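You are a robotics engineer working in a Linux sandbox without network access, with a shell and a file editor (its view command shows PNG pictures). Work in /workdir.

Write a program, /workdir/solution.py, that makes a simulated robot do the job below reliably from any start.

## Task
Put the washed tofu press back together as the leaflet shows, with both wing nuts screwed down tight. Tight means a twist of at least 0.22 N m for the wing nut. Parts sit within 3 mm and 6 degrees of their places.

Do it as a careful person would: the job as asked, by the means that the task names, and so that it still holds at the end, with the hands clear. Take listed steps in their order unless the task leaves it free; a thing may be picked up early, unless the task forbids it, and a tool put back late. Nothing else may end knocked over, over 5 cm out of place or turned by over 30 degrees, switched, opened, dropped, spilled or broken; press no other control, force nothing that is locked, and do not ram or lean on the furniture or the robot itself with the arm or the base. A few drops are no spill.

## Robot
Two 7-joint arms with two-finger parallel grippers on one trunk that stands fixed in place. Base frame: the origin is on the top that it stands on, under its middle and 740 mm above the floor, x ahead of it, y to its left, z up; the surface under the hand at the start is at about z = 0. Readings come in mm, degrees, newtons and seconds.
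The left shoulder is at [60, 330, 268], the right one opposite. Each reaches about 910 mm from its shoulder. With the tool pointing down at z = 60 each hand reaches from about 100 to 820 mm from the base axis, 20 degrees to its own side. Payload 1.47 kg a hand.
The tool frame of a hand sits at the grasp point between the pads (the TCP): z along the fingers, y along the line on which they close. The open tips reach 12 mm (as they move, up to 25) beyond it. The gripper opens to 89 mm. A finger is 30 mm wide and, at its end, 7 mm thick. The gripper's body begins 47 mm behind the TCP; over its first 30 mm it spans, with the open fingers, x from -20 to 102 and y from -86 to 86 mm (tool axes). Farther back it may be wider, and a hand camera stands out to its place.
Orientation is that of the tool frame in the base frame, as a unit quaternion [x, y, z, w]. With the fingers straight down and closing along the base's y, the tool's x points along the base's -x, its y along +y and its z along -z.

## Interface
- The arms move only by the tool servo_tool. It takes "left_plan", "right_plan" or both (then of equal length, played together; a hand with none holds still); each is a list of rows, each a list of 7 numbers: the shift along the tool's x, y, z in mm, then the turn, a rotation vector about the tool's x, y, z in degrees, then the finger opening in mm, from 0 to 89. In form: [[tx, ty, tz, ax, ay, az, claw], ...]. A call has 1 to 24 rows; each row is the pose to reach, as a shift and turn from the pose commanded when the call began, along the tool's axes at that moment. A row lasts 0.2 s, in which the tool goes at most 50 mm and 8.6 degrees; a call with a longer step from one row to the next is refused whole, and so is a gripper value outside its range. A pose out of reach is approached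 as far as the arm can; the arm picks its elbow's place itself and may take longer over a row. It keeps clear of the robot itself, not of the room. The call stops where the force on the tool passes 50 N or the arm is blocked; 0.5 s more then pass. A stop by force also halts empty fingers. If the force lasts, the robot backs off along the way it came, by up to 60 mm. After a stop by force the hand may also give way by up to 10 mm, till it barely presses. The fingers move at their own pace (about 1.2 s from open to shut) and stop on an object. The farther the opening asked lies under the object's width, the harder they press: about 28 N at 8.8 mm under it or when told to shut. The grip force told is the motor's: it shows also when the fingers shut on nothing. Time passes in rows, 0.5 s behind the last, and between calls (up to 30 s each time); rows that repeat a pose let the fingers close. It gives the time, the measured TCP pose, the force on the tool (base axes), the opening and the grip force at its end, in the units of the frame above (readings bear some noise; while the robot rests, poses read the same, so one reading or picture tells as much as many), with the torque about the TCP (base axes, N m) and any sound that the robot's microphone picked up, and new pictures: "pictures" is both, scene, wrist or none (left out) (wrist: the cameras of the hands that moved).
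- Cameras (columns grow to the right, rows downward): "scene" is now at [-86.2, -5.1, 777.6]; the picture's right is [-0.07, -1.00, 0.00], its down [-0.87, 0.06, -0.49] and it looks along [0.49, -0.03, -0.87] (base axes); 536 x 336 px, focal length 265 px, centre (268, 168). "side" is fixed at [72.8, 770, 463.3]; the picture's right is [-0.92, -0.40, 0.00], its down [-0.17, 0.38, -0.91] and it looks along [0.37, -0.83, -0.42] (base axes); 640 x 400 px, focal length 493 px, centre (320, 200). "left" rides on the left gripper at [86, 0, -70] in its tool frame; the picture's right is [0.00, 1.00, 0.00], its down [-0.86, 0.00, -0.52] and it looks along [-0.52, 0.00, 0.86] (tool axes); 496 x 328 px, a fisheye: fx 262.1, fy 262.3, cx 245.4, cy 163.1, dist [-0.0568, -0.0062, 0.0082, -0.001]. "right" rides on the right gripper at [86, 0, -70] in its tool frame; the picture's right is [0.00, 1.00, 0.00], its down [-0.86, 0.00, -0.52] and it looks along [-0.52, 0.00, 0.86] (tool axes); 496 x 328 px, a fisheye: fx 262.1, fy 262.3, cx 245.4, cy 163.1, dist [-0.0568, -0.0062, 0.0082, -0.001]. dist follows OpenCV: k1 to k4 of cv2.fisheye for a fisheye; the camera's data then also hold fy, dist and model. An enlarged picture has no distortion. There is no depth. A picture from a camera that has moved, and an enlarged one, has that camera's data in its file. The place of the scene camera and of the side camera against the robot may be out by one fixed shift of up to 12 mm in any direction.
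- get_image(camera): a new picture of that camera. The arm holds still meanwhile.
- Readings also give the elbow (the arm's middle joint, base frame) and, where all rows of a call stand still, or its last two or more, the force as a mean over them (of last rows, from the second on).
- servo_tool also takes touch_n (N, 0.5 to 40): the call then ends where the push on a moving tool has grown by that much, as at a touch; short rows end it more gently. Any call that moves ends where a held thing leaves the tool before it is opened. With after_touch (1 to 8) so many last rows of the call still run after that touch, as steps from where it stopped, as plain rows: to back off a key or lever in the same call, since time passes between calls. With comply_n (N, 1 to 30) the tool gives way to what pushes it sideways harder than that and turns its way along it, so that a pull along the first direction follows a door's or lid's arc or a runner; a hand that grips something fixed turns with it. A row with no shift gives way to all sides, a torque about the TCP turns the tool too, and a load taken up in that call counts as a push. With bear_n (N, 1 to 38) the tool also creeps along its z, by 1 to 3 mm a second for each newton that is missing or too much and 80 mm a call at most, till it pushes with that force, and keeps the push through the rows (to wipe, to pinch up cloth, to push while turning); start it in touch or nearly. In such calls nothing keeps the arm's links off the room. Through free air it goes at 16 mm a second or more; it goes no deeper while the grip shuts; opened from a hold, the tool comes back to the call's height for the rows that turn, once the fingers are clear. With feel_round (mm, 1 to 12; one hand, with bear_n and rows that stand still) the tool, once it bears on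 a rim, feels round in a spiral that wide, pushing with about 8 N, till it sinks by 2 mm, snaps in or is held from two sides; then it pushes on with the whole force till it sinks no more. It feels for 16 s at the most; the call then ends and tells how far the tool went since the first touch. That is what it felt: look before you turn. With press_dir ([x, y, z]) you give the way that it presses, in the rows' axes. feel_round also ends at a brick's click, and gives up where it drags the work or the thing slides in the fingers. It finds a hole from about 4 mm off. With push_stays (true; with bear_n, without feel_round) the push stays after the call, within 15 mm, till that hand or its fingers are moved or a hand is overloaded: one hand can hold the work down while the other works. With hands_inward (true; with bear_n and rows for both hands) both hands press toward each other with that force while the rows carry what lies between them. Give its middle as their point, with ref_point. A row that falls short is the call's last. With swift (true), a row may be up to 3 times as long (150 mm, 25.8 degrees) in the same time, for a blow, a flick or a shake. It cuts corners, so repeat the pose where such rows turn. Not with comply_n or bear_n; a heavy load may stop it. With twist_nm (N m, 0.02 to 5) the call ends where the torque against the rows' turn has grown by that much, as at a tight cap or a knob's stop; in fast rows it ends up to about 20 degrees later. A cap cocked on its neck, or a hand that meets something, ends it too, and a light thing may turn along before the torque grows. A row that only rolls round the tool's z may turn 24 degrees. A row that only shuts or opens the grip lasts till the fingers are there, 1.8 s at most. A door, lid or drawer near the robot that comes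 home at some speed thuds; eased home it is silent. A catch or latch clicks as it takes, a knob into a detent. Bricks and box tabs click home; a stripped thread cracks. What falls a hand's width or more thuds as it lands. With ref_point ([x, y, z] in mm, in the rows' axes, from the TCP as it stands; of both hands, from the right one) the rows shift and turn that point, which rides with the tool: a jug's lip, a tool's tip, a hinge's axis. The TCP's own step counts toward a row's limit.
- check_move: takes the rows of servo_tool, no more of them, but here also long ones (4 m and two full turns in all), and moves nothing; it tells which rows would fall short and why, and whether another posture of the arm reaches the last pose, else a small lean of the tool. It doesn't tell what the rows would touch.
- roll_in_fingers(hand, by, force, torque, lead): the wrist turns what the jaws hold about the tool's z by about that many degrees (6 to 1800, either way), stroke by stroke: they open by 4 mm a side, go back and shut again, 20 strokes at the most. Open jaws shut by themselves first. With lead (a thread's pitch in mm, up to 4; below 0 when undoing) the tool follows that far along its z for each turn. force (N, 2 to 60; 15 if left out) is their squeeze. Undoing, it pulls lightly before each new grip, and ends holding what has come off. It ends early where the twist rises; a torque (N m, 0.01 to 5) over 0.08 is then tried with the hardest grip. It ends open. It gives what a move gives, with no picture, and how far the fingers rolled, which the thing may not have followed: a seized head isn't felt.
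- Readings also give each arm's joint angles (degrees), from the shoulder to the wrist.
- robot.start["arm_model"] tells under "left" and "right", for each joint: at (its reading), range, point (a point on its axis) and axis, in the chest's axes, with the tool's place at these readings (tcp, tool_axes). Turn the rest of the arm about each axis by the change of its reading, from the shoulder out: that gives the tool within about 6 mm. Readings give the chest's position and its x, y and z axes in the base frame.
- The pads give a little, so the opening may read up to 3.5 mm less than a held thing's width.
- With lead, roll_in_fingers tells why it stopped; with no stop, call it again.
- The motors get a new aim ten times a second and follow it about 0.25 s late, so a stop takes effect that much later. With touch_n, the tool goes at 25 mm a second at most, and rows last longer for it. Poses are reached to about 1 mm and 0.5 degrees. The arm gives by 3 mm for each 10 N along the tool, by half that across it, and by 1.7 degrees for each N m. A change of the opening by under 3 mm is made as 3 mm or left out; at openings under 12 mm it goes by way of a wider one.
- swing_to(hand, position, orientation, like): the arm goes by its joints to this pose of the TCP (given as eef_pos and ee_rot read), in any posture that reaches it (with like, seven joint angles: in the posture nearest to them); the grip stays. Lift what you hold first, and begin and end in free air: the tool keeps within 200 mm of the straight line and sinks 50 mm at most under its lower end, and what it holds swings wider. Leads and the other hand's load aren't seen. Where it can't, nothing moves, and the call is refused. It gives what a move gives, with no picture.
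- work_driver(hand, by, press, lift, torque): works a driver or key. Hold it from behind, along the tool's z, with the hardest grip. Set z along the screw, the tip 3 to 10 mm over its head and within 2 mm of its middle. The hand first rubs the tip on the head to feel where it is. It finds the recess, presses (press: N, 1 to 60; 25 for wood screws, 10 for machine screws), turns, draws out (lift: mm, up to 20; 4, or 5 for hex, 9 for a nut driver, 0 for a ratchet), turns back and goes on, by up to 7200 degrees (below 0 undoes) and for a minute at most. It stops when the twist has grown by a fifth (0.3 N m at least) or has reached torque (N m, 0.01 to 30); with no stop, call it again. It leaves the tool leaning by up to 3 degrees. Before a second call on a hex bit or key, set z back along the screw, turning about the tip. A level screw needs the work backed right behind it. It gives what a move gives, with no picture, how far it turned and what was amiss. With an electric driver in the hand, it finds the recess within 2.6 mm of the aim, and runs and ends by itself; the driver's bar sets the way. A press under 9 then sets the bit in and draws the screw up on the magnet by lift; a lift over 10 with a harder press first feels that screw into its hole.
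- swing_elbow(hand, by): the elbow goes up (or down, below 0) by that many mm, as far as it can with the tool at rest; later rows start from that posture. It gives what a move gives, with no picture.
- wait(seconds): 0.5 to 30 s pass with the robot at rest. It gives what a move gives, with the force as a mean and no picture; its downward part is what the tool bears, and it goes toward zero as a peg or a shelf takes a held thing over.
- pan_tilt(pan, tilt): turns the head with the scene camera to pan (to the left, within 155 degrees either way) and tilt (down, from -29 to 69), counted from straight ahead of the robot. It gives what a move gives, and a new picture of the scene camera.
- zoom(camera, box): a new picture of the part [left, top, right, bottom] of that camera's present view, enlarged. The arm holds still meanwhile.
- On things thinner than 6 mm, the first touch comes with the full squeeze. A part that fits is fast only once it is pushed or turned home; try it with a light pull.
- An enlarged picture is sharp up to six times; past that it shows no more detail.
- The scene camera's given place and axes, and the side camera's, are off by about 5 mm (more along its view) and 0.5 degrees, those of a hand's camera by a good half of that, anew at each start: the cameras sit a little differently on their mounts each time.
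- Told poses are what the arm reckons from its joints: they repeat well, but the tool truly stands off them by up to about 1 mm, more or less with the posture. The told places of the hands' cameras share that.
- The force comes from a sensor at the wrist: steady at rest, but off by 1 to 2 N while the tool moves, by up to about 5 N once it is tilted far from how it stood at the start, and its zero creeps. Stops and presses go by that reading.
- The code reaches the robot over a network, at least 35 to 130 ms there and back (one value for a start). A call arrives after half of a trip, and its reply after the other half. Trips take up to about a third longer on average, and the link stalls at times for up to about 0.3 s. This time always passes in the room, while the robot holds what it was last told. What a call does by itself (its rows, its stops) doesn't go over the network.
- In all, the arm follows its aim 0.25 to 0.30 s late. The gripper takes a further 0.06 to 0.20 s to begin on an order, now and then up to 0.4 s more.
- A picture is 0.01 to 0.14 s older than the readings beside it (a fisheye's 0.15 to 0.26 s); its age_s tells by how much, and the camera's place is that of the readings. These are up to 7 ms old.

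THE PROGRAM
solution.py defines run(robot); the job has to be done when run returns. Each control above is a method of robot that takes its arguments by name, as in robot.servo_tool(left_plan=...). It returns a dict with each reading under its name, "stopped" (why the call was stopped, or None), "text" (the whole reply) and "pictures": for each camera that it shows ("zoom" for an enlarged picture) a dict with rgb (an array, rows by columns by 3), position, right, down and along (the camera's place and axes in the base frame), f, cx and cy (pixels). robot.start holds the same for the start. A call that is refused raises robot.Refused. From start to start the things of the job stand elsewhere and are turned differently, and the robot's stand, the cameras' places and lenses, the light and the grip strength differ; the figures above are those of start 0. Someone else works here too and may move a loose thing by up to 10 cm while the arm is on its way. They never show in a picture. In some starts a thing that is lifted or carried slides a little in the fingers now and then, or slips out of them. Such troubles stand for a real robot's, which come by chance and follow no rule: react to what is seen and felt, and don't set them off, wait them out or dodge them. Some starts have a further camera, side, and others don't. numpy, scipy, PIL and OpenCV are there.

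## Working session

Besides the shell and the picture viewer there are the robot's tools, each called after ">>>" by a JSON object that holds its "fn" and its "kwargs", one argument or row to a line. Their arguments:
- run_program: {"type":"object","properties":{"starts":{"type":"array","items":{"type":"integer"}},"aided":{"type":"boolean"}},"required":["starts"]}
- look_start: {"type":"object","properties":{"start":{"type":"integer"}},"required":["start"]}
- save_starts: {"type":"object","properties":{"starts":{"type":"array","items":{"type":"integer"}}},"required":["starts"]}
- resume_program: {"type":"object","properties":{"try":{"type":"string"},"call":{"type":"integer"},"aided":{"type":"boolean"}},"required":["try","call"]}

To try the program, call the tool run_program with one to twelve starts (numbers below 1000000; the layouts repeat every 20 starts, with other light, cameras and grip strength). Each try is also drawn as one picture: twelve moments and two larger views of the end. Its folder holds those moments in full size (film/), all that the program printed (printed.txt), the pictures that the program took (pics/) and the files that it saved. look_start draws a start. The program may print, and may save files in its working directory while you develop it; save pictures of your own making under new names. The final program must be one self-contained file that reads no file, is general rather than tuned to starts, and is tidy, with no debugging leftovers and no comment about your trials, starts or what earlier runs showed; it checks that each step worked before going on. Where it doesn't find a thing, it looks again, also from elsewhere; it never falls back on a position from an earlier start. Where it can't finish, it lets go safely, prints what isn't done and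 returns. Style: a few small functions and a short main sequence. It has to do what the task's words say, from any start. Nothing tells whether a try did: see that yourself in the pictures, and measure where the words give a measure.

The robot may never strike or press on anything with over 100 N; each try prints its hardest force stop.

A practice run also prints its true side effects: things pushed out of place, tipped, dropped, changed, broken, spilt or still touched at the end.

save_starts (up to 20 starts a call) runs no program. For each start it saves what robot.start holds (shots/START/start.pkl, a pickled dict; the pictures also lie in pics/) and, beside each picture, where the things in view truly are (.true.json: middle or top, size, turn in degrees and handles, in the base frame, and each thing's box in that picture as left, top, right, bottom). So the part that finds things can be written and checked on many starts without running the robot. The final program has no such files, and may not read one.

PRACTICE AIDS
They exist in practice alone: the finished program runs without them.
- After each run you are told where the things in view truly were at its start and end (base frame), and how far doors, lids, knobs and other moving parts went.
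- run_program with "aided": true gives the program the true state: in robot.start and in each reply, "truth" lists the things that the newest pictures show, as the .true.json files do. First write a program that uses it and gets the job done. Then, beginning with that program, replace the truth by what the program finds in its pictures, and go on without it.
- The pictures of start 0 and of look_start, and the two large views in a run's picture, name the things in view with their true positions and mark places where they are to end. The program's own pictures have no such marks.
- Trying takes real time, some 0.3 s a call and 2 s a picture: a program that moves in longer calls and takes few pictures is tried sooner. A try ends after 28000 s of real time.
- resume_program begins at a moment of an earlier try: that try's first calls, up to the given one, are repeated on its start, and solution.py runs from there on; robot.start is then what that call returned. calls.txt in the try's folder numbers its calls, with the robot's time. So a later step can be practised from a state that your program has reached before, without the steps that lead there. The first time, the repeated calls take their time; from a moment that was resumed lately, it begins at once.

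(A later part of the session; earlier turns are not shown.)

```bash
cd /workdir/dev; cat p3*.py p4*.py
```

```text
from p1_geom import *
# ---------------------------------------------------------------- pictures and edge fitting

class View:
    """A picture without distortion, with the pose of its camera."""

    def __init__(self, picture, correction=np.eye(4), blockers=()):
        told = shift(*picture["position"])
        axes = np.array([picture["right"], picture["down"], picture["along"]]).T
        told[:3, :3] = Rotation.from_matrix(axes).as_matrix()
        self.told, self.pose = told, told @ correction
        self.f, self.centre = picture["f"], np.array([picture["cx"], picture["cy"]]) - 0.5
        self.rgb = picture["rgb"].astype(np.float32)
        self.smooth = cv2.GaussianBlur(self.rgb, (0, 0), 0.7)
        self.blockers = list(blockers)
        self.shown = np.ones(self.rgb.shape[:2], bool)

    def project(self, points):
        local = apply(inv(self.pose), points)
        return local[..., :2] / np.maximum(local[..., 2:], 1.0) * self.f + self.centre

    def contains(self, pixels, border=3):
        inner = np.clip(pixels, border, np.array(self.shown.shape[::-1]) - 1 - border)
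        return (inner == pixels).all(-1) & self.shown[inner[..., 1].astype(int), inner[..., 0].astype(int)]

    def sample(self, pixels):
        pixels = pixels.astype(np.float32)
        return cv2.remap(self.smooth, pixels[..., 0], pixels[..., 1], cv2.INTER_CUBIC,
                         borderMode=cv2.BORDER_REPLICATE)

    def blocked(self, points, others=()):
        """Which points are hidden by the hand or by the other things."""
        hidden = np.zeros(len(points), bool)
        for shape, pose in self.blockers + list(others):
            back = inv(pose)
            hidden |= shape.hides(apply(back, self.pose[:3, 3]), apply(back, points), 1.0)
        return hidden

    def visible_edges(self, shape, pose, others=()):
        eye = apply(inv(pose), self.pose[:3, 3])
        points, ways = shape.edges_from(eye)
        keep = self.contains(self.project(apply(pose, points)))
        keep &= np.abs((unit(points - eye) * ways).sum(1)) < 0.96
        points, ways = points[keep], ways[keep]
        keep = ~shape.hides(eye, points, -0.08) & ~self.blocked(apply(pose, points), others)
        return points[keep], ways[keep]

    def slopes(self, points, ways, reach):
        """How sharply the colour changes across each edge point, in steps of half a pixel to either side."""
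        pixels = self.project(points)
        along = unit(self.project(points + 0.1 * ways) - pixels)
        normals = along[:, ::-1] * (1, -1)
        steps = np.arange(-np.ceil(reach) - 1.5, np.ceil(reach) + 1.6, 0.5)
        line = pixels[:, None] + steps[:, None] * normals[:, None]
        profile = sum(self.sample(line + side * along[:, None]) for side in (-1.5, 0, 1.5)) / 3
        slope = norm(profile[:, 2:] - profile[:, :-2], axis=2) / (profile[:, 1:-1].mean(2) + 100) * 100
        return pixels, normals, steps[1:-1], slope

    def match_edges(self, points, ways, reach):
        """For each edge point: its pixel, its normal, and the offset and strength of the edge found along that."""
        pixels, normals, steps, slope = self.slopes(points, ways, reach)
        before, here, after = slope[:, :-2], slope[:, 1:-1], slope[:, 2:]
        places = steps[1:-1] + 0.25 * np.clip((after - before) / np.maximum(2 * here - before - after, 1e-6), -1, 1)
        merit = ((here >= before) & (here > after)) * np.minimum(here, 30) * np.exp(-2 * (places / reach) ** 2)
        best = np.arange(len(points)), merit.argmax(1)
        return pixels, normals, places[best], here[best] * (merit[best] > 0)

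    def sensitivity(self, pose, points, pixels, normals):
        """Pixels that each edge point moves along its normal for each mm and degree of the pose."""
        moved = [self.project(apply(pose @ twist(0.05 * step), points)) for step in np.eye(6)]
        return np.stack([((m - pixels) * normals).sum(1) / 0.05 for m in moved], 1)

    def scale_at(self, points):
        return self.f / np.median(apply(inv(self.pose), points)[:, 2])


def search(shape, guess, view, spread, others=()):
    """The pose within about twice the spread of the guess whose edges meet the most contrast."""
    points, ways = view.visible_edges(shape, guess, others)
    if len(points) < 12:
        return guess
    random = np.random.default_rng(0)
    chosen = random.permutation(len(points))[:250]
    points, ways = points[chosen], ways[chosen]
    world, turned = apply(guess, points), ways @ guess[:3, :3].T
    rows = view.sensitivity(guess, points, *view.slopes(world, turned, 1)[:2]) * spread
    reach = float(np.clip(2.5 * np.percentile(norm(rows, axis=1), 90), 3, 80))
    _, _, steps, slope = view.slopes(world, turned, reach)
    contrast = np.clip((slope - 1.5) / 9, 0, 1).astype(np.float32) ** 0.7
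    tries, width = random.normal(size=(3000, 6)), reach / 6
    for _ in range(6):
        size = 2 * int(width) + 1
        soft = cv2.blur(cv2.dilate(contrast, np.ones((1, size))), (size, 1))
        soft -= soft.mean(1, keepdims=True)
        columns = np.clip(np.round((tries @ rows.T - steps[0]) * 2), 0, len(steps) - 1).astype(int)
        score = soft[np.arange(len(points)), columns].mean(1) - 0.004 * (tries ** 2).sum(1)
        best = tries[np.argsort(-score)[:25]]
        width *= 0.6
        wander = np.linalg.cholesky(inv(rows.T @ rows / len(rows) / max(width, 0.5) ** 2 + 4 * np.eye(6)))
        tries = np.vstack([best, np.repeat(best, 40, 0) + 0.6 * random.normal(size=(1000, 6)) @ wander.T])
    return guess @ twist(best[0] * spread)


def fit(shape, guess, views, spread, others=()):
    """Finds a pose near the guess from the edges in the views, of which the first should be the widest.

    spread tells how far the guess may be out along and about the shape's axes.
    Gives the pose, the share of its edges that were found (the direction with the fewest counts for half), and the
    information that the edges held.
    """
    spread = np.array(spread, float)
    prior = np.diag(1.0 / spread ** 2)
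    pose, information = search(shape, guess, views[0], spread, others), np.zeros((6, 6))
    for stage in range(6):
        if stage % 3 == 0:
            edges = [view.visible_edges(shape, pose, others) for view in views]
        rows, offsets, weights, limits, hits, facings = [], [], [], [], [], []
        for view, (points, ways) in zip(views, edges):
            if len(points) == 0:
                continue
            scale = view.scale_at(apply(pose, points))
            width = max(2.0, 0.45 * scale) * (1 + 2 * 0.5 ** stage)
            pixels, normals, offset, strength = view.match_edges(apply(pose, points), ways @ pose[:3, :3].T, width)
            rows.append(view.sensitivity(pose, points, pixels, normals))
            offsets.append(offset)
            weights.append(np.clip((strength - 1.5) / 6, 0, 1))
            limits.append(np.full(len(offset), width / 4))
            hits.append((strength > 3) & (np.abs(offset) < max(1.0, 0.3 * scale)))
            facings.append(normals)
        if sum(map(len, rows)) < 12:
            return guess, 0.0, information
        rows, offsets, weights, limits, hits, facings = map(np.concatenate, (rows, offsets, weights, limits, hits, facings))
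        step = np.zeros(6)
        for loose in (3, 1.5, 1, 1):
            weight = weights / (1 + ((offsets - rows @ step) / (loose * limits)) ** 2) / (2 * limits) ** 2
            information = (rows.T * weight) @ rows
            step = np.linalg.solve(information + prior,
                                   rows.T @ (weight * offsets) - prior @ untwist(inv(guess) @ pose))
        pose = pose @ twist(step)
    facing = (facings @ circle((0, 0), 1, 16).T) ** 4
    return pose, (hits.mean() + (hits @ facing / (facing.sum(0) + 0.5)).min()) / 2, information
from p2_shapes import *
from p3_fit import *
# ---------------------------------------------------------------- finding things in a picture

Sighting = collections.namedtuple("Sighting", "merit pose")
BINS = 8


def overhead(views, points, pixel):
    """Joins views from one place into one that looks straight down on the points, with that many mm to a pixel."""
    eye = views[0].pose[:3, 3]
    ground = (points[:, :2] - eye[:2]) * eye[2] / np.maximum(eye[2] - points[:, 2:], eye[2] / 3)
    low, high = np.clip([ground.min(0) - 10, ground.max(0) + 10], [[-900], [-880]], [[1180], [1200]])
    xs, ys = np.arange(low[0], high[0], pixel), np.arange(high[1], low[1], -pixel)
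    grid = np.stack(np.broadcast_arrays(xs + eye[0], ys[:, None] + eye[1], 0.0), -1)
    rgb, depth = np.zeros(grid.shape, np.float32), np.full(grid.shape[:2], -np.inf)
    for view in views:
        pixels = view.project(grid).astype(np.float32)
        inside = np.minimum(pixels + 1, np.array(view.rgb.shape[1::-1]) - pixels).min(2)
        inside = np.where(view.contains(pixels, 0), inside, np.minimum(inside, 0))
        part = cv2.remap(view.rgb, pixels[..., 0], pixels[..., 1], cv2.INTER_LINEAR, borderMode=cv2.BORDER_REPLICATE)
        rgb[inside > depth], depth = part[inside > depth], np.maximum(depth, inside)
    joined = View({"position": eye, "right": (1, 0, 0), "down": (0, -1, 0), "along": (0, 0, -1), "rgb": rgb,
                   "f": eye[2] / pixel, "cx": 0.5 - low[0] / pixel, "cy": 0.5 + high[1] / pixel},
                  blockers=views[0].blockers)
    joined.shown = cv2.morphologyEx(np.uint8(depth > 0), cv2.MORPH_CLOSE, np.ones((5, 5))) > 0
    return joined


def silhouette(view, items):
    mask = np.zeros(view.shown.shape, np.uint8)
    for shape, pose in items:
        for hull in shape.hulls:
            pixels = np.clip(view.project(apply(pose, hull.points)), -30000, 30000).astype(np.int32)
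            cv2.fillConvexPoly(mask, cv2.convexHull(pixels), 1)
    return mask > 0


def open_ground(view, others):
    """Where the view shows the table and what lies on it."""
    return view.shown & ~silhouette(view, view.blockers + [item for item in others if item[0] is LEAFLET])


def edge_maps(view, others, slack):
    """For each direction, how near each pixel is to an edge that the other things don't account for."""
    gain = 100 / 8 / (view.smooth.mean(2, keepdims=True) + 100)
    across, down = (cv2.Sobel(view.smooth, -1, *order) * gain for order in ((1, 0), (0, 1)))
    known = np.zeros(view.shown.shape, np.uint8)
    for shape, pose in others:
        for pixel in view.project(apply(pose, view.visible_edges(shape, pose, without(others, pose))[0])):
            cv2.circle(known, pixel.round().astype(int).tolist(), 2, 1, -1)
    ground, size, maps = open_ground(view, others), (2 * slack + 1,) * 2, []
    for angle in np.arange(BINS) * np.pi / BINS:
        along, normal = (norm(across * np.cos(a) + down * np.sin(a), axis=2) for a in (angle, angle + np.pi / 2))
        strength = np.clip((normal - 1.5 * along - 1) / 4, 0, 1) * (ground & (known == 0))
        strength = np.maximum(strength, 0.35 * (~ground | (known > 0))).astype(np.float32)
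        maps.append(cv2.blur(cv2.dilate(strength, cv2.getStructuringElement(cv2.MORPH_ELLIPSE, size)), size))
    return np.float32(maps - 0.3 * np.mean(maps, axis=0))


def without(items, pose):
    return [item for item in items if item[1] is not pose]


@functools.lru_cache(None)
def template(kind, direction):
    """A spread of the edge points that show from that direction."""
    eye = kind.middle + 600 * unit(np.array(direction, float))
    points, ways = kind.edges_from(eye)
    shown = np.flatnonzero(~kind.hides(eye, points, -0.08))
    chosen = shown[np.linspace(0, len(shown) - 1, 70).astype(int)]
    return points[chosen], ways[chosen]


def best_match(kind, pose, view, maps, offsets):
    """The score and the pose where the kind's edges match best, among shifts of the pose along the table."""
    eye = view.pose[:3, 3]
    points, ways = template(kind, tuple(np.round(4 * unit(apply(inv(pose), eye) - kind.middle))))
    points = apply(pose, points)
    pixels = view.project(points)
    along = view.project(points + 0.1 * ways @ pose[:3, :3].T) - pixels
    bins = np.round(np.arctan2(along[:, 1], along[:, 0]) / np.pi * BINS).astype(int) % BINS
    moves = offsets * view.f / np.maximum(eye[2] - points[:, 2:], 20)
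    columns = np.clip(pixels[:, :1] + moves + 0.5, 0, maps.shape[2] - 1).astype(int)
    rows = np.clip(pixels[:, 1:] - moves + 0.5, 0, maps.shape[1] - 1).astype(int) + bins[:, None] * maps.shape[1]
    scores = maps.take(rows[:, None] * maps.shape[2] + columns[:, :, None]).mean(0)
    x, y = np.unravel_index(scores.argmax(), scores.shape)
    return Sighting(scores[x, y], shift(offsets[x], offsets[y]) @ pose)


def candidates(kind, attitudes, view, maps, spots, offsets):
    """Rough poses of the kind about the spots, the likeliest first."""
    step, found = np.degrees(1.5 * (offsets[1] - offsets[0]) / kind.extent.max()), []
    for attitude in attitudes:
        yaws = np.arange(-45, 45, step) if kind is LEAFLET else np.arange(0, 180 if kind.twofold(attitude) else 360, step)
        for spot in spots:
            matches = [best_match(kind, upright(*spot, yaw) @ attitude, view, maps, offsets) for yaw in yaws]
            scores = np.array([match.merit for match in matches])
            peaks = (scores >= np.roll(scores, 1)) & (scores >= np.roll(scores, -1))
            found += [match for match, peak in zip(matches, peaks) if peak]
    return sorted(found, key=lambda match: -match.merit)


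def metal_spots(view, others, heights):
    """Points at these heights where something small is much bluer than its surroundings."""
    blue = np.uint8(np.clip(500 * (view.smooth[..., 2] + 5) / (view.smooth.sum(2) + 15), 0, 255))
    lifted = cv2.morphologyEx(cv2.GaussianBlur(blue, (0, 0), 1.2), cv2.MORPH_TOPHAT, np.ones((35, 35)))
    metal = cv2.GaussianBlur(np.float32(np.minimum(lifted, 30) * open_ground(view, others)), (0, 0), 8)
    rows, columns = np.nonzero((metal == cv2.dilate(metal, np.ones((31, 31)))) & (metal > 4))
    order, eye = np.argsort(-metal[rows, columns])[:8], view.pose[:3, 3]
    slopes = (np.c_[columns, rows][order] - view.centre) * (1, -1) / view.f
    return [np.r_[eye[:2] + slope * (eye[2] - z - 9), z] for slope in slopes for z in heights]


def levelled(spread, pose):
    """A spread along and about the table's axes, told in the pose's own."""
    return np.sqrt(np.reshape(spread, (2, 3)) ** 2 @ pose[:3, :3] ** 2).ravel()


def examine(kind, guess, view, spread, others):
    """The fitted pose and its merit: the share of its edges that were found, less where little of it is in view."""
    pose = fit(kind, guess, [view], levelled(spread, guess), others)[0]
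    pose, share, _ = fit(kind, pose, [view], levelled(spread, pose) / 2, others)
    eye = apply(inv(pose), view.pose[:3, 3])
    whole = (~kind.hides(eye, kind.edges_from(eye)[0], -0.08)).sum()
    return Sighting(share * min(1.0, 0.3 + 1.2 * len(view.visible_edges(kind, pose, others)[0]) / whole), pose)


def plausible(kind, pose, others):
    """Whether the thing would lie on something, with no good part of it inside the others."""
    points = apply(pose, kind.skin)
    depths = [shape.distance(apply(inv(at), points)) + 4 * (shape in BOARDS) for shape, at in others]
    depth = np.min([points[:, 2] + 5] + depths, axis=0)
    return (depth < 2).mean() < 0.35 and (depth.min() < 8 or points[:, 2].min() < 24)


def locate(kind, view, area, others, askew=False):
    """The best sighting of a thing of that kind whose middle lies in the area, given by two opposite corners.

    If askew, the thing may also lean on the others or lie on top of them.
    """
    low, high = np.array(area, float)
    reach, loose = norm(kind.extent[:2]), kind in PARTS
    heights = (4, 26, 50, 78, 104) if askew else (4,) if kind is NUT else (8 * loose,)
    volume = box_corners(*zip(low - reach, high + reach), (0, 2 * kind.extent[2] + 20 + heights[-1]))
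    above = overhead([view], volume, 1.0 if kind is NUT else 1.5)
    if kind is NUT:
        spots = [spot for spot in metal_spots(above, others, heights) if (spot[:2] > low).all() and (spot[:2] < high).all()]
        maps, offsets, spread = edge_maps(above, others, 1), np.arange(-12, 13, 2.0), np.array([2, 2, 3, 6, 6, 6])
    else:
        spots = list(itertools.product(*(np.arange(start, end, 100) + 50 for start, end in zip(low, high)), heights))
        maps, offsets = edge_maps(above, others, 2), np.arange(-48, 49, 4.0)
        spread = np.array([4, 4, 5, 4, 4, 2.5] if loose else [4, 4, 2, 0.5, 0.5, 2])
    attitudes = kind.rests + (kind.leanings() if askew else [])
    tried, best = [], Sighting(0.0, None)
    for score, guess in candidates(kind, attitudes, above, maps, spots, offsets):
        if len(tried) == (30 if askew else 8):
            break
        if all(max(gap_between(guess @ twin, earlier)) > 12 for earlier in tried for twin in kind.twins):
            tried.append(guess)
            sighting = examine(kind, guess, view, spread * (1, 1, 2, 2, 2, 1) if askew else spread, others)
            if DBG: print('   ', kind.name, round(float(score), 2), round(sighting.merit, 2), sighting.pose[:3, 3].round(), round(yaw_of(sighting.pose)), round(tilt_of(sighting.pose)), plausible(kind, sighting.pose, others))  #D
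            if sighting.merit > best.merit and (not loose or plausible(kind, sighting.pose, others)):
                best = sighting
    return best
DBG = False  #D
```

```bash
cd /workdir/dev; cat p5*.py p6*.py
```

```text
from p4_detect import *
# ---------------------------------------------------------------- the arms

MOUNT = shift(86.2, 0, -70.5) @ turn("y", -31.1) @ turn("z", 90)
OPEN = 89


class Trouble(Exception):
    """A step did not work out."""


class Moved(Trouble):
    """The base is no longer where the step was aimed."""


class NoWay(Trouble):
    """The arm can't go where it should."""


def pointing_down(x, y, z, yaw, lean=0.0):
    """A tool pose with the camera on the side of the yaw."""
    return upright(x, y, z, yaw) @ turn("x", 180) @ turn("y", lean)


class Chain:
    """An arm's kinematics, for many postures at once."""

    def __init__(self, model, chest):
        self.rest, self.limits = np.array(model["at"]), np.array(model["range"]) + (4, -4)
        self.points, self.axes = apply(chest, model["point"]), unit(np.array(model["axis"])) @ chest[:3, :3].T
        self.tool = shift(*model["tcp"])
        self.tool[:3, :3] = Rotation.from_matrix(np.array(model["tool_axes"]).T).as_matrix()
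        self.tool = chest @ self.tool

    def forward(self, angles):
        """The tool's poses, and each joint's place and axis."""
        frames, points, axes = np.tile(np.eye(4), (len(angles), 1, 1)), [], []
        for point, axis, angle in zip(self.points, self.axes, np.radians(angles - self.rest).T):
            points.append(frames[:, :3, :3] @ point + frames[:, :3, 3])
            axes.append(frames[:, :3, :3] @ axis)
            step = np.tile(np.eye(4), (len(angles), 1, 1))
            step[:, :3, :3] = Rotation.from_rotvec(angle[:, None] * axis).as_matrix()
            step[:, :3, 3] = point - step[:, :3, :3] @ point
            frames = frames @ step
        return frames @ self.tool, np.stack(points, 1), np.stack(axes, 1)

    def links(self, angles):
        """Points along the forearm and the wrist."""
        tools, points, axes = self.forward(angles)
        elbow, wrist = points[:, 3], points[:, 5]
        forearm = axes[:, 4] * ((elbow - wrist) * axes[:, 4]).sum(1, keepdims=True)
        neck = tools[:, :3, 3] - 240 * tools[:, :3, 2]
        return np.stack([wrist + part * forearm for part in np.linspace(0, 1, 8)] + [elbow, points[:, 6], neck], 1)

    def housing(self, points, axes):
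        """Where the upper arm starts, to one side of the shoulder."""
        return points[..., 1, :] + 90 * axes[..., 1, :] * np.sign(self.axes[0, 2])

    def clears_itself(self, angles, carried):
        """Whether the points that the tool carries stay off the shoulder and the upper arm."""
        tools, points, axes = self.forward(angles)
        spots = carried @ tools[:, :3, :3].transpose(0, 2, 1) + tools[:, None, :3, 3]
        housing, clear = self.housing(points, axes), np.ones(len(angles), bool)
        for end in (points[:, 1], points[:, 2]):
            span, offsets = (end - housing)[:, None], spots - housing[:, None]
            along = np.clip((offsets * span).sum(2, keepdims=True) / (span ** 2).sum(2, keepdims=True), 0, 1)
            clear &= norm(offsets - along * span, axis=2).min(1) > 66
        return clear

    def bulk(self, angles):
        """The room that the upper arm and the forearm take in one posture, with the margin that the robot keeps."""
        _, (points,), (axes,) = self.forward(angles[None])
        housing = self.housing(points, axes)
        ball = 80 * unit(np.delete(box_corners(*[(-1, 0, 1)] * 3), 13, 0))
        bulk = Shape()
        for ends in ([points[1], housing], [housing, points[2]], [points[3], points[5]], [points[5], points[6]]):
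            bulk.solid(np.vstack([end + ball for end in ends]))
        return bulk

    def solve(self, goals, seeds):
        """Joint angles for each goal, keeping the elbow's swivel near its seed, and whether they reach it."""
        angles = seeds.copy()
        for count in range(45):
            tools, points, axes = self.forward(angles)
            turns = Rotation.from_matrix(goals[:, :3, :3] @ tools[:, :3, :3].transpose(0, 2, 1)).as_rotvec()
            error = np.c_[goals[:, :3, 3] - tools[:, :3, 3], 200 * turns]
            rates = np.concatenate([np.cross(axes, tools[:, None, :3, 3] - points), 200 * axes], 2)
            pinned = (angles <= self.limits[:, 0]) | (angles >= self.limits[:, 1])
            pinned[:, 6] = False
            rates[pinned] *= 0.3
            swivel = np.zeros_like(angles)
            swivel[:, 2] = np.radians(seeds - angles)[:, 2] * 0.2 * (count < 30)
            error_left = error - np.einsum("nj,njk->nk", swivel, rates)
            push = np.linalg.solve(rates.transpose(0, 2, 1) @ rates + 100 * np.eye(6), error_left[..., None])
            step = np.degrees((rates @ push)[..., 0] + swivel)
            angles += step * np.minimum(1, 20 / np.maximum(np.abs(step).max(1, keepdims=True), 1e-9))
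            angles[:, :6] = np.clip(angles[:, :6], *self.limits[:6].T)
        angles[:, 6] = (angles[:, 6] + 180) % 360 - 180
        return angles, (norm(error, axis=1) < 1) & (np.abs(angles[:, 6]) < self.limits[6, 1])

    def postures(self, goals):
        """Several postures for each goal, with how awkward they are; infinite where they don't reach it."""
        styles = np.array([(0, 0, 70), (50, 0, 70), (-50, 0, 70), (30, 140, -40), (-30, -140, -40),
                           (30, -140, -40), (-30, 140, -40)], float)
        away = goals[:, :3, 3] - 250 * goals[:, :3, 2] - self.points[0]
        seeds = np.tile([0.0, 10, 0, 130, 0, 0, 0], (len(goals), len(styles), 1))
        seeds[..., 0] = np.degrees(np.arctan2(away[:, 1:2], away[:, :1])) * np.sign(self.axes[0, 2]) - styles[:, 0]
        seeds[..., 2], seeds[..., 4], seeds[..., 5] = styles.T
        angles, reached = self.solve(np.repeat(goals, len(styles), 0), seeds.reshape(-1, 7))
        slack = np.minimum(angles - self.limits[:, 0], self.limits[:, 1] - angles)
        awkward = (np.exp(-slack / 6).sum(1) * 4 + (angles[:, 2] / 60) ** 2 + (angles[:, 4] / 120) ** 2
                   + 3 * np.exp(-np.abs(angles[:, 5]) / 12) + 8 * np.exp((10 - angles[:, 3]) / 30)
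                   + np.exp((angles[:, 3] - 163) / 6) + 3 * (angles[:, 5] < 0))
        return angles.reshape(len(goals), -1, 7), np.where(reached, awkward, np.inf).reshape(len(goals), -1)


class Arm:
    """One arm with its gripper and its camera."""

    def __init__(self, robot, name):
        self.robot, self.name, self.reply = robot, name, robot.start
        chest = shift(*robot.start["chest position"])
        chest[:3, :3] = np.array(robot.start["chest axes"]).T
        self.chain = Chain(robot.start["arm_model"][name], chest)
        self.shoulder = self.chain.points[0]
        self.side = np.sign(self.shoulder[1])
        self.rest_pose = pointing_down(self.shoulder[0] - 60, self.shoulder[1] + 400 * self.side, 240, 60 * self.side)
        self.lens = robot.start["pictures"][name]
        self.aim, self.opening = self.pose, OPEN
        self.correction, self.bias, self.blockers = np.eye(4), np.eye(4), []
        self.held, self.hold, self.width = None, None, None
        self.refused = []

    def reading(self, name):
        return np.array(self.reply[f"{self.name}_{name}"])

    @property
    def pose(self):
        pose = shift(*self.reading("eef_pos"))
        pose[:3, :3] = Rotation.from_quat(self.reading("ee_rot")).as_matrix()
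        return pose

    @property
    def angles(self):
        return self.reading("joint angles")

    @property
    def gap(self):
        return float(self.reading("finger_gap"))

    @property
    def load_pose(self):
        return self.pose @ self.bias @ self.hold

    def check_hold(self):
        if self.held and abs(self.gap - self.width) > 5:
            thing, self.held = self.held, None
            thing.pose = self.load_pose
            thing.lose()
            raise Trouble(f"the {thing.kind.name} slipped out")

    def rows_to(self, goal, step, degrees):
        six = untwist(inv(self.aim) @ goal)
        count = int(max(1, np.ceil(norm(six[:3]) / step), np.ceil(norm(six[3:]) / degrees)))
        return [[*(six * (row + 1) / count), self.opening] for row in range(min(count, 24))], count <= 24

    def play(self, rows, **options):
        """Runs the rows; tells whether they ran to their end."""
        try:
            self.reply = self.robot.servo_tool(**{f"{self.name}_plan": np.array(rows, float).tolist()}, **options)
        except self.robot.Refused as refusal:
            raise Trouble(f"a move was refused: {refusal}") from None
        heard(self)  #D
        self.aim = self.aim @ twist(rows[-1][:6])
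        distance, angle = gap_between(self.aim, self.pose)
        arrived = not self.reply["stopped"] and distance < 4 and angle < 3
        if not arrived and not self.reply["stopped"]: note("SHORT", self.name, distance, angle, self.angles, self.reply["text"][:160])  #D
        if not arrived or "bear_n" in options or "comply_n" in options:
            self.aim = self.pose
        return arrived

    def line(self, goal, step=30.0, degrees=8.0, **options):
        """Moves straight to the goal; tells whether it got there."""
        while True:
            rows, last = self.rows_to(goal, step, degrees)
            arrived = self.play(rows, **options)
            if last or not arrived:
                return arrived

    def reaches(self, goal):
        rows = np.array(self.rows_to(goal, 15, 8)[0]).tolist()
        return "fall short" not in self.robot.check_move(**{f"{self.name}_plan": rows})["text"]

    def go(self, goal, step=30.0):
        arrived = self.line(goal, step)
        self.check_hold()
        if not arrived:
            raise Trouble(f"the {self.name} hand was held up: {self.reply['stopped'] or 'out of reach'}")

    def fingers(self, opening):
        self.opening = float(np.clip(opening, 0, OPEN))
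        self.play([[0, 0, 0, 0, 0, 0, self.opening]])

    def swing(self, goal, angles):
        """Goes by the joints; where the robot refuses, the way is taken in halves."""
        try:
            self.reply = self.robot.swing_to(hand=self.name, position=goal[:3, 3].tolist(), like=angles.tolist(),
                                             orientation=Rotation.from_matrix(goal[:3, :3]).as_quat().tolist())
        except self.robot.Refused as refusal:
            note("swing refused", self.angles, angles)  #D
            if np.abs(angles - self.angles)[:6].max() < 25:
                raise NoWay(f"the {self.name} arm finds no way: {refusal}") from None
            middle = (self.angles + angles) / 2
            self.swing(self.chain.forward(middle[None])[0][0], middle)
            self.swing(goal, angles)
        self.aim = self.pose
        heard(self)  #D
        self.check_hold()
        if self.reply["stopped"]:
            raise Trouble(f"the {self.name} arm was held up: {self.reply['stopped']}")

    def box_round(self, points):
        """The part of the fisheye picture whose enlargement shows the points."""
        local = apply(inv(self.pose @ MOUNT @ self.correction), points)
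        flat = np.clip(local[:, :2] / np.maximum(local[:, 2:], 20), -0.85, 0.85)
        half = np.ptp(flat, axis=0).max() / 2 + 0.06
        square = (flat.min(0) + flat.max(0)) / 2 + half * np.array([(-1, -1), (1, -1), (1, 1), (-1, 1)])
        angles = np.arctan(norm(square, axis=1, keepdims=True))
        pixels = unit(square) * angles * (1 + self.lens["dist"][0] * angles ** 2) * self.lens["f"]
        columns, rows = np.sort(pixels + (self.lens["cx"], self.lens["cy"]), axis=0).T
        height, width = self.lens["rgb"].shape[:2]
        left, top = np.clip([columns[1], rows[1]], 0, [width - 40, height - 40])
        right, bottom = np.clip([columns[2], rows[2]], [left + 40, top + 40], [width, height])
        return [float(value) for value in (left, top, right, bottom)]

    def look(self, points, settle=True):
        if settle:
            self.reply = self.robot.wait(seconds=0.5)
            self.check_hold()
        picture = self.robot.zoom(camera=self.name, box=self.box_round(points))["pictures"]["zoom"]
        view = View(picture, self.correction)
        view.tool = view.told @ inv(MOUNT)
        view.gap = self.gap  #D
        view.blockers = [(hand_shape(round(self.gap), False), view.tool)] + self.blockers
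        self.bias = inv(self.pose) @ view.tool
        if self.held:
            self.held.pose = self.load_pose
        return view
from p5_arm import *
# ---------------------------------------------------------------- the table with all that is on it; ways and grasps

TRAVEL_HEIGHTS = (105.0, 170.0, 230.0, 300.0)
Grasp = collections.namedtuple("Grasp", "tool width cost play", defaults=[14])
Plan = collections.namedtuple("Plan", "cost arm grasp angles target sequel", defaults=[None])


class Thing:
    """A thing's pose is None while it is not known; its seat is its pose on the base, once it is there."""

    def __init__(self, kind, pose=None):
        self.kind, self.pose, self.seat = kind, pose, None
        self.step, self.aimed_at, self.turned_by, self.sought_at = None, None, None, []

    @property
    def middle(self):
        return apply(self.pose, self.kind.middle)

    @property
    def outline(self):
        return apply(self.pose, self.kind.corners)

    def lose(self):
        self.sought_at.append(self.pose)
        self.pose = self.seat = self.step = None


def clearance(points, obstacles, limit=25.0):
    """The least distance of the points from the table and the obstacles, up to the limit."""
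    columns = np.ascontiguousarray(points.T)
    low, high = columns.min(1), columns.max(1)
    least = min(limit, low[2])
    for shape, pose in obstacles:
        axes, middle = pose[:3, :3], apply(pose, shape.middle)
        if (np.abs(middle - (low + high) / 2) < np.abs(axes) @ shape.extent + (high - low) / 2 + least).all():
            local = axes.T @ (columns - middle[:, None])
            near = local[:, (np.abs(local) < shape.extent[:, None] + least).all(0)]
            if near.size:
                least = min(least, shape.distance(near.T + shape.middle).min())
    return least


def column(shape, x, y, levels):
    for (low, high), radius in levels:
        shape.solid(np.vstack([circle((x, y, z), radius, 12) for z in (low, high)]))


class Cell:
    """The robot and what it knows of the things on the table."""

    def __init__(self, robot):
        self.robot = robot
        self.arms = [Arm(robot, "left"), Arm(robot, "right")]
        self.things = [Thing(kind) for kind in (LEAFLET, BASE, LONG_WALL, LONG_WALL, SHORT_WALL, SHORT_WALL, LID, BAR,
                                                FLOOR, NUT, NUT, *BOARDS)]
        self.head_correction = np.eye(4)
        self.body, self.mast = Shape(), Shape()
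        self.parked = {arm: [] for arm in self.arms}
        column(self.body, 0, 0, [((0, 70), 56), ((70, 300), 36)])
        column(self.mast, 0, 0, [((300, 800), 36)])
        for arm in self.arms:
            column(self.body, *arm.shoulder[:2], [((0, 14), 65), ((14, 190), 48), ((190, 340), 66)])
            arm.blockers = [(self.body, np.eye(4))]
        self.frame = [(self.body, np.eye(4)), (self.mast, np.eye(4))]
        self.rests = {arm: self.postures(arm, [arm.rest_pose])[0][0] for arm in self.arms}
        self.parked = {arm: [(arm.chain.bulk(self.rests[arm]), np.eye(4))] for arm in self.arms}

    def of(self, *kinds):
        return [thing for thing in self.things if thing.kind in kinds]

    @property
    def base(self):
        return self.of(BASE)[0]

    def set_base(self, pose):
        self.base.pose = pose
        for thing in self.seated():
            thing.pose = None if pose is None else pose @ thing.seat

    def seated(self):
        return [thing for thing in self.things if thing.seat is not None]

    def holder(self, thing=None):
        """The arm that holds the thing, or anything."""
        return next((arm for arm in self.arms if arm.held and thing in (None, arm.held)), None)

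    def forget_refusals(self):
        for arm in self.arms:
            arm.refused.clear()

    def other(self, arm):
        return self.arms[arm is self.arms[0]]

    def around(self, *left_out):
        """Shape and pose of each thing on the table."""
        left_out += tuple(arm.held for arm in self.arms)
        return [(thing.kind, thing.pose) for thing in self.things if thing not in left_out and thing.pose is not None]

    def obstacles(self, *left_out):
        return self.around(*left_out) + self.frame

    def occluders(self, thing):
        """All that may hide the thing, with what the hands hold."""
        return [(other.kind, other.pose) for other in self.things if other is not thing and other.pose is not None]

    def postures(self, arm, poses, lift=0.0):
        """For each pose the arm's best posture and its cost, which is infinite where there is none.

        The arm must also be able to rise from there by the lift.
        """
        poses = np.array(poses)
        angles, costs = arm.chain.postures(poses)
        costs += np.abs(angles - arm.angles).mean(2) / 100
        for refused in arm.refused:
            costs[np.abs(angles - refused)[..., :6].max(2) < 25] += 10
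        left = np.nonzero(costs < np.inf)
        if len(left[0]):
            costs[left] += self.tightness(arm, angles[left])
            if lift:
                higher, reached = arm.chain.solve(raised(poses[left[0]], lift), angles[left])
                costs[left] += np.where(reached, self.tightness(arm, higher), np.inf)
        best = np.arange(len(costs)), costs.argmin(1)
        return angles[best], costs[best]

    def tightness(self, arm, angles):
        """The cost of the arm's nearness to tall things and to the robot, for each posture."""
        points = arm.chain.links(angles).reshape(-1, 3)
        room = points[:, 2].copy()
        for shape, pose in self.obstacles() + self.parked[self.other(arm)]:
            if apply(pose, shape.corners)[:, 2].max() > 100:
                room = np.minimum(room, shape.distance(apply(inv(pose), points)))
        corners, tools = hand_shape(OPEN).corners[::2], arm.chain.forward(angles)[0]
        hands = corners @ tools[:, :3, :3].transpose(0, 2, 1) + tools[:, None, :3, 3]
        apart = self.parked[self.other(arm)][0][0].distance(hands.reshape(-1, 3)) if self.parked[self.other(arm)] else room
        room = np.minimum(room.reshape(len(angles), -1).min(1) - 52, apart.reshape(len(angles), -1).min(1))
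        clear = (room > 0) & arm.chain.clears_itself(angles, corners)
        return np.where(clear, 2 * np.exp(-np.abs(room) / 15), np.inf)

    def carried(self, arm):
        """Points on the hand and on what it holds, in the tool's frame."""
        points = hand_shape(round(arm.gap)).skin
        return points if arm.held is None else np.vstack([points, apply(arm.hold, arm.held.kind.skin)])

    def swing_is_free(self, arm, start, end):
        other, points = self.other(arm), self.carried(arm)
        robot = self.frame + [(other.chain.bulk(other.angles), np.eye(4)), (hand_shape(OPEN), other.pose)]
        path = np.linspace(start, end, int(np.abs(end - start).max() / 4) + 2)
        spots = [apply(pose, points) for pose in arm.chain.forward(path)[0]]
        margin = min(5, clearance(spots[0], robot) - 4, clearance(spots[-1], robot) - 4)
        return (arm.chain.clears_itself(path, points[::3]).all()
                and clearance(arm.chain.links(path).reshape(-1, 3), self.around() + robot, 60) > 48
                and all(spot[:, 2].min() > TRAVEL_HEIGHTS[0] - 20 and clearance(spot, self.around()) > 20
                        and clearance(spot, robot) > margin for spot in spots))

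    def stations(self, arm, pose, angles):
        """Poses and postures straight above the pose, from which or to which the arm may swing."""
        lowest = apply(pose, self.carried(arm))[:, 2].min()
        lifts = np.unique(np.maximum(np.array(TRAVEL_HEIGHTS) - lowest, 0))
        poses = np.array([raised(pose, lift) for lift in lifts])
        postures, reached = arm.chain.solve(poses, np.tile(angles, (len(poses), 1)))
        return list(zip(lifts[reached], poses[reached], postures[reached]))

    def routes(self, arm, goal, angles):
        """A pose above the hand, one above the goal and the postures from one to the other: the direct ways first."""
        ways = list(itertools.product(self.stations(arm, arm.aim, arm.angles), self.stations(arm, goal, angles)))
        ways.sort(key=lambda way: way[0][0] + way[1][0])
        yield from ((start, end, [before, after]) for (_, start, before), (_, end, after) in ways)
        halts = []
        for pose, seed in ((arm.aim, arm.angles), (goal, angles)):
            poses = np.array([pointing_down(360, y, z, yaw_of(pose)) for z in (220, 330)
                              for y in (arm.shoulder[1], np.clip(pose[1, 3], -400, 400), arm.shoulder[1] / 3)])
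            postures, reached = arm.chain.solve(poses, np.tile(seed, (len(poses), 1)))
            halts.append(list(postures[reached]))
        for between in [[halt] for halt in halts[0] + halts[1]] + list(itertools.product(*halts)):
            yield from ((start, end, [before, *between, after]) for (_, start, before), (_, end, after) in ways)

    def hop(self, arm, goal, angles):
        """Rises, swings over to the goal in the given posture, and stays above it."""
        free = functools.cache(lambda before, after: self.swing_is_free(arm, np.array(before), np.array(after)))
        rises = functools.cache(lambda lift: lift < 3 or arm.reaches(raised(arm.aim, lift)))
        for start, end, postures in self.routes(arm, goal, angles):
            lift, stops = start[2, 3] - arm.aim[2, 3], [tuple(posture) for posture in postures]
            if all(map(free, stops, stops[1:])) and rises(lift):
                if lift >= 3:
                    arm.go(start, 40)
                for halt in postures[1:-1]:
                    arm.swing(arm.chain.forward(halt[None])[0][0], halt)
                return arm.swing(end, postures[-1])
        raise NoWay(f"the {arm.name} arm has no free way")

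    def travel(self, arm, goal, angles=None, descent=0.0):
        """Brings the tool to the goal over the top of everything, in a posture that suits the descent from there."""
        if angles is None:
            (angles,), (cost,) = self.postures(arm, [raised(goal, -descent)], descent)
            if cost == np.inf:
                raise NoWay(f"the {arm.name} arm doesn't reach")
        distance, angle = gap_between(arm.aim, goal)
        if distance > 25 or angle > 20 or np.abs(angles - arm.angles).max() > 60:
            if self.other(arm).held is None:
                self.park(self.other(arm))
            self.hop(arm, goal, angles)
        if not arm.reaches(goal):
            raise NoWay(f"the {arm.name} arm can't get down there")
        arm.go(goal, 40)

    def park(self, arm):
        if gap_between(arm.aim, arm.rest_pose)[0] > 100:
            self.hop(arm, arm.rest_pose, self.rests[arm])


@functools.lru_cache(None)
def grasps_of(kind):
    """Ways to pinch the part from an edge of a pair of its faces, with how much each is disliked."""
    grasps = []
    for frame, width, half_x, half_z in kind.pinches:
        for quarter in range(4):
            along, across = (half_x, half_z) if quarter % 2 == 0 else (half_z, half_x)
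            edge = frame @ turn("y", 90 * quarter) @ shift(z=-across)
            depths = [depth for depth in (26, 21, 17, 14, 10.5, 7) if depth < 2 * across]
            offsets = [offset for offset in range(-54, 55, 6) if abs(offset) <= max(0, along - 8)]
            for offset, depth, lean, spin in itertools.product(offsets, depths, range(-45, 46, 15), (0, 180)):
                tool = edge @ shift(offset, 0, depth) @ turn("y", lean) @ turn("z", spin) @ shift(z=-finger_reach(width))
                cost = (offset / 20) ** 2 + abs(lean) / 30 + 5 * (1 - depth / depths[0]) + 3 * (quarter % 2)
                grasps.append(Grasp(tool, width, cost))
    return grasps


@functools.lru_cache(None)
def swept_hand(width, play):
    """Points of the hand as it closes on that width from that much wider."""
    opening = min(OPEN, round(width + play))
    return hand_shape(opening).skin + (0, 0, finger_reach(width) - finger_reach(opening))


def crowding(points, tool, obstacles):
    """The cost of the hand's nearness to the obstacles; the finger tips may come close to what lies under them."""
    if clearance(apply(raised(tool, 1.2), points), obstacles, 3) < 2.4:
        return np.inf
    return 10 / max(clearance(apply(raised(tool, 10), points), obstacles, 12), 1)


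def slant(tools):
    return np.degrees(np.arccos(np.clip(-tools[..., 2, 2], -1, 1)))


def plans_for(cell, thing, start, targets, grasps, steepest=50, breadth=3.5):
    """Ways to take the thing from the start and bring it to one of the targets, the best first."""
    targets, tools = np.reshape(targets, (-1, 4, 4)), np.array([grasp.tool for grasp in grasps])
    first, last = slant(start @ tools), slant(targets[:, None] @ tools)
    costs = ((first / 45) ** 2 + (last / 45) ** 2 + [grasp.cost for grasp in grasps]
             + norm((targets - start)[:, None, :2, 3], axis=2) / 300)
    obstacles, plans = cell.obstacles(thing), []

    @functools.cache
    def taking(index):
        hand = swept_hand(grasps[index].width, grasps[index].play)
        cost = crowding(hand, start @ tools[index], obstacles)
        return cost if cost < np.inf and thing.kind.distance(apply(tools[index], hand)).min() > 3 else np.inf

    pairs = sorted(zip(*np.nonzero((first < 50) & (last < steepest))), key=lambda pair: costs[pair])
    options = ((costs[pair] + taking(pair[1]), costs[pair], grasps[pair[1]], targets[pair[0]])
               for pair in pairs if taking(pair[1]) < np.inf)
    for _ in range(16):
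        batch = list(itertools.islice(options, 120))
        if not batch or plans and batch[0][1] + 7 > plans[0].cost + breadth:
            break
        free = [(cost + crowding(swept_hand(grasp.width, 8), target @ grasp.tool, obstacles), grasp, target)
                for cost, _, grasp, target in batch]
        free = [option for option in free if option[0] < np.inf]
        for arm in cell.arms if free else ():
            angles, there = cell.postures(arm, [start @ grasp.tool for _, grasp, _ in free], 110)
            both = there + cell.postures(arm, [target @ grasp.tool for _, grasp, target in free], 110)[1]
            plans += [Plan(cost + both[k], arm, grasp, angles[k], target)
                      for k, (cost, grasp, target) in enumerate(free) if cost + both[k] < 45]
        plans.sort(key=lambda plan: plan.cost)
    return plans


def free_places(cell, thing, attitude):
    """Poses in that attitude on open, level ground, some on either side of the table."""
    attitude = thing.kind.grounded(attitude)
    halves = np.abs(apply(attitude, thing.kind.corners)[:, :2]).max(0) + 22
    ground = box_corners(*[np.linspace(-half, half, int(half / 2.5)) for half in halves], [0])
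    obstacles, places = cell.obstacles(thing), []
    boards = [item for item in obstacles if item[0] in BOARDS]
    for side in SIDES:
        spots = sorted(itertools.product(range(160, 520, 30), range(side * 90, side * 500, side * 30)),
                       key=lambda spot: norm(np.subtract(spot, (380, side * 280))))
        poses = (upright(*spot, z, yaw) for spot in spots for z in (8, 0) for yaw in range(0, 360, 30))
        level = (pose for pose in poses if clearance(apply(raised(pose, 5), ground), obstacles) > 4.5
                 and (pose[2, 3] == 0 or any(board.distance(apply(inv(at) @ raised(pose, -4), ground)).max() < 0
                                             for board, at in boards)))
        places += [pose @ attitude for pose in itertools.islice(level, 20)]
    return places
```

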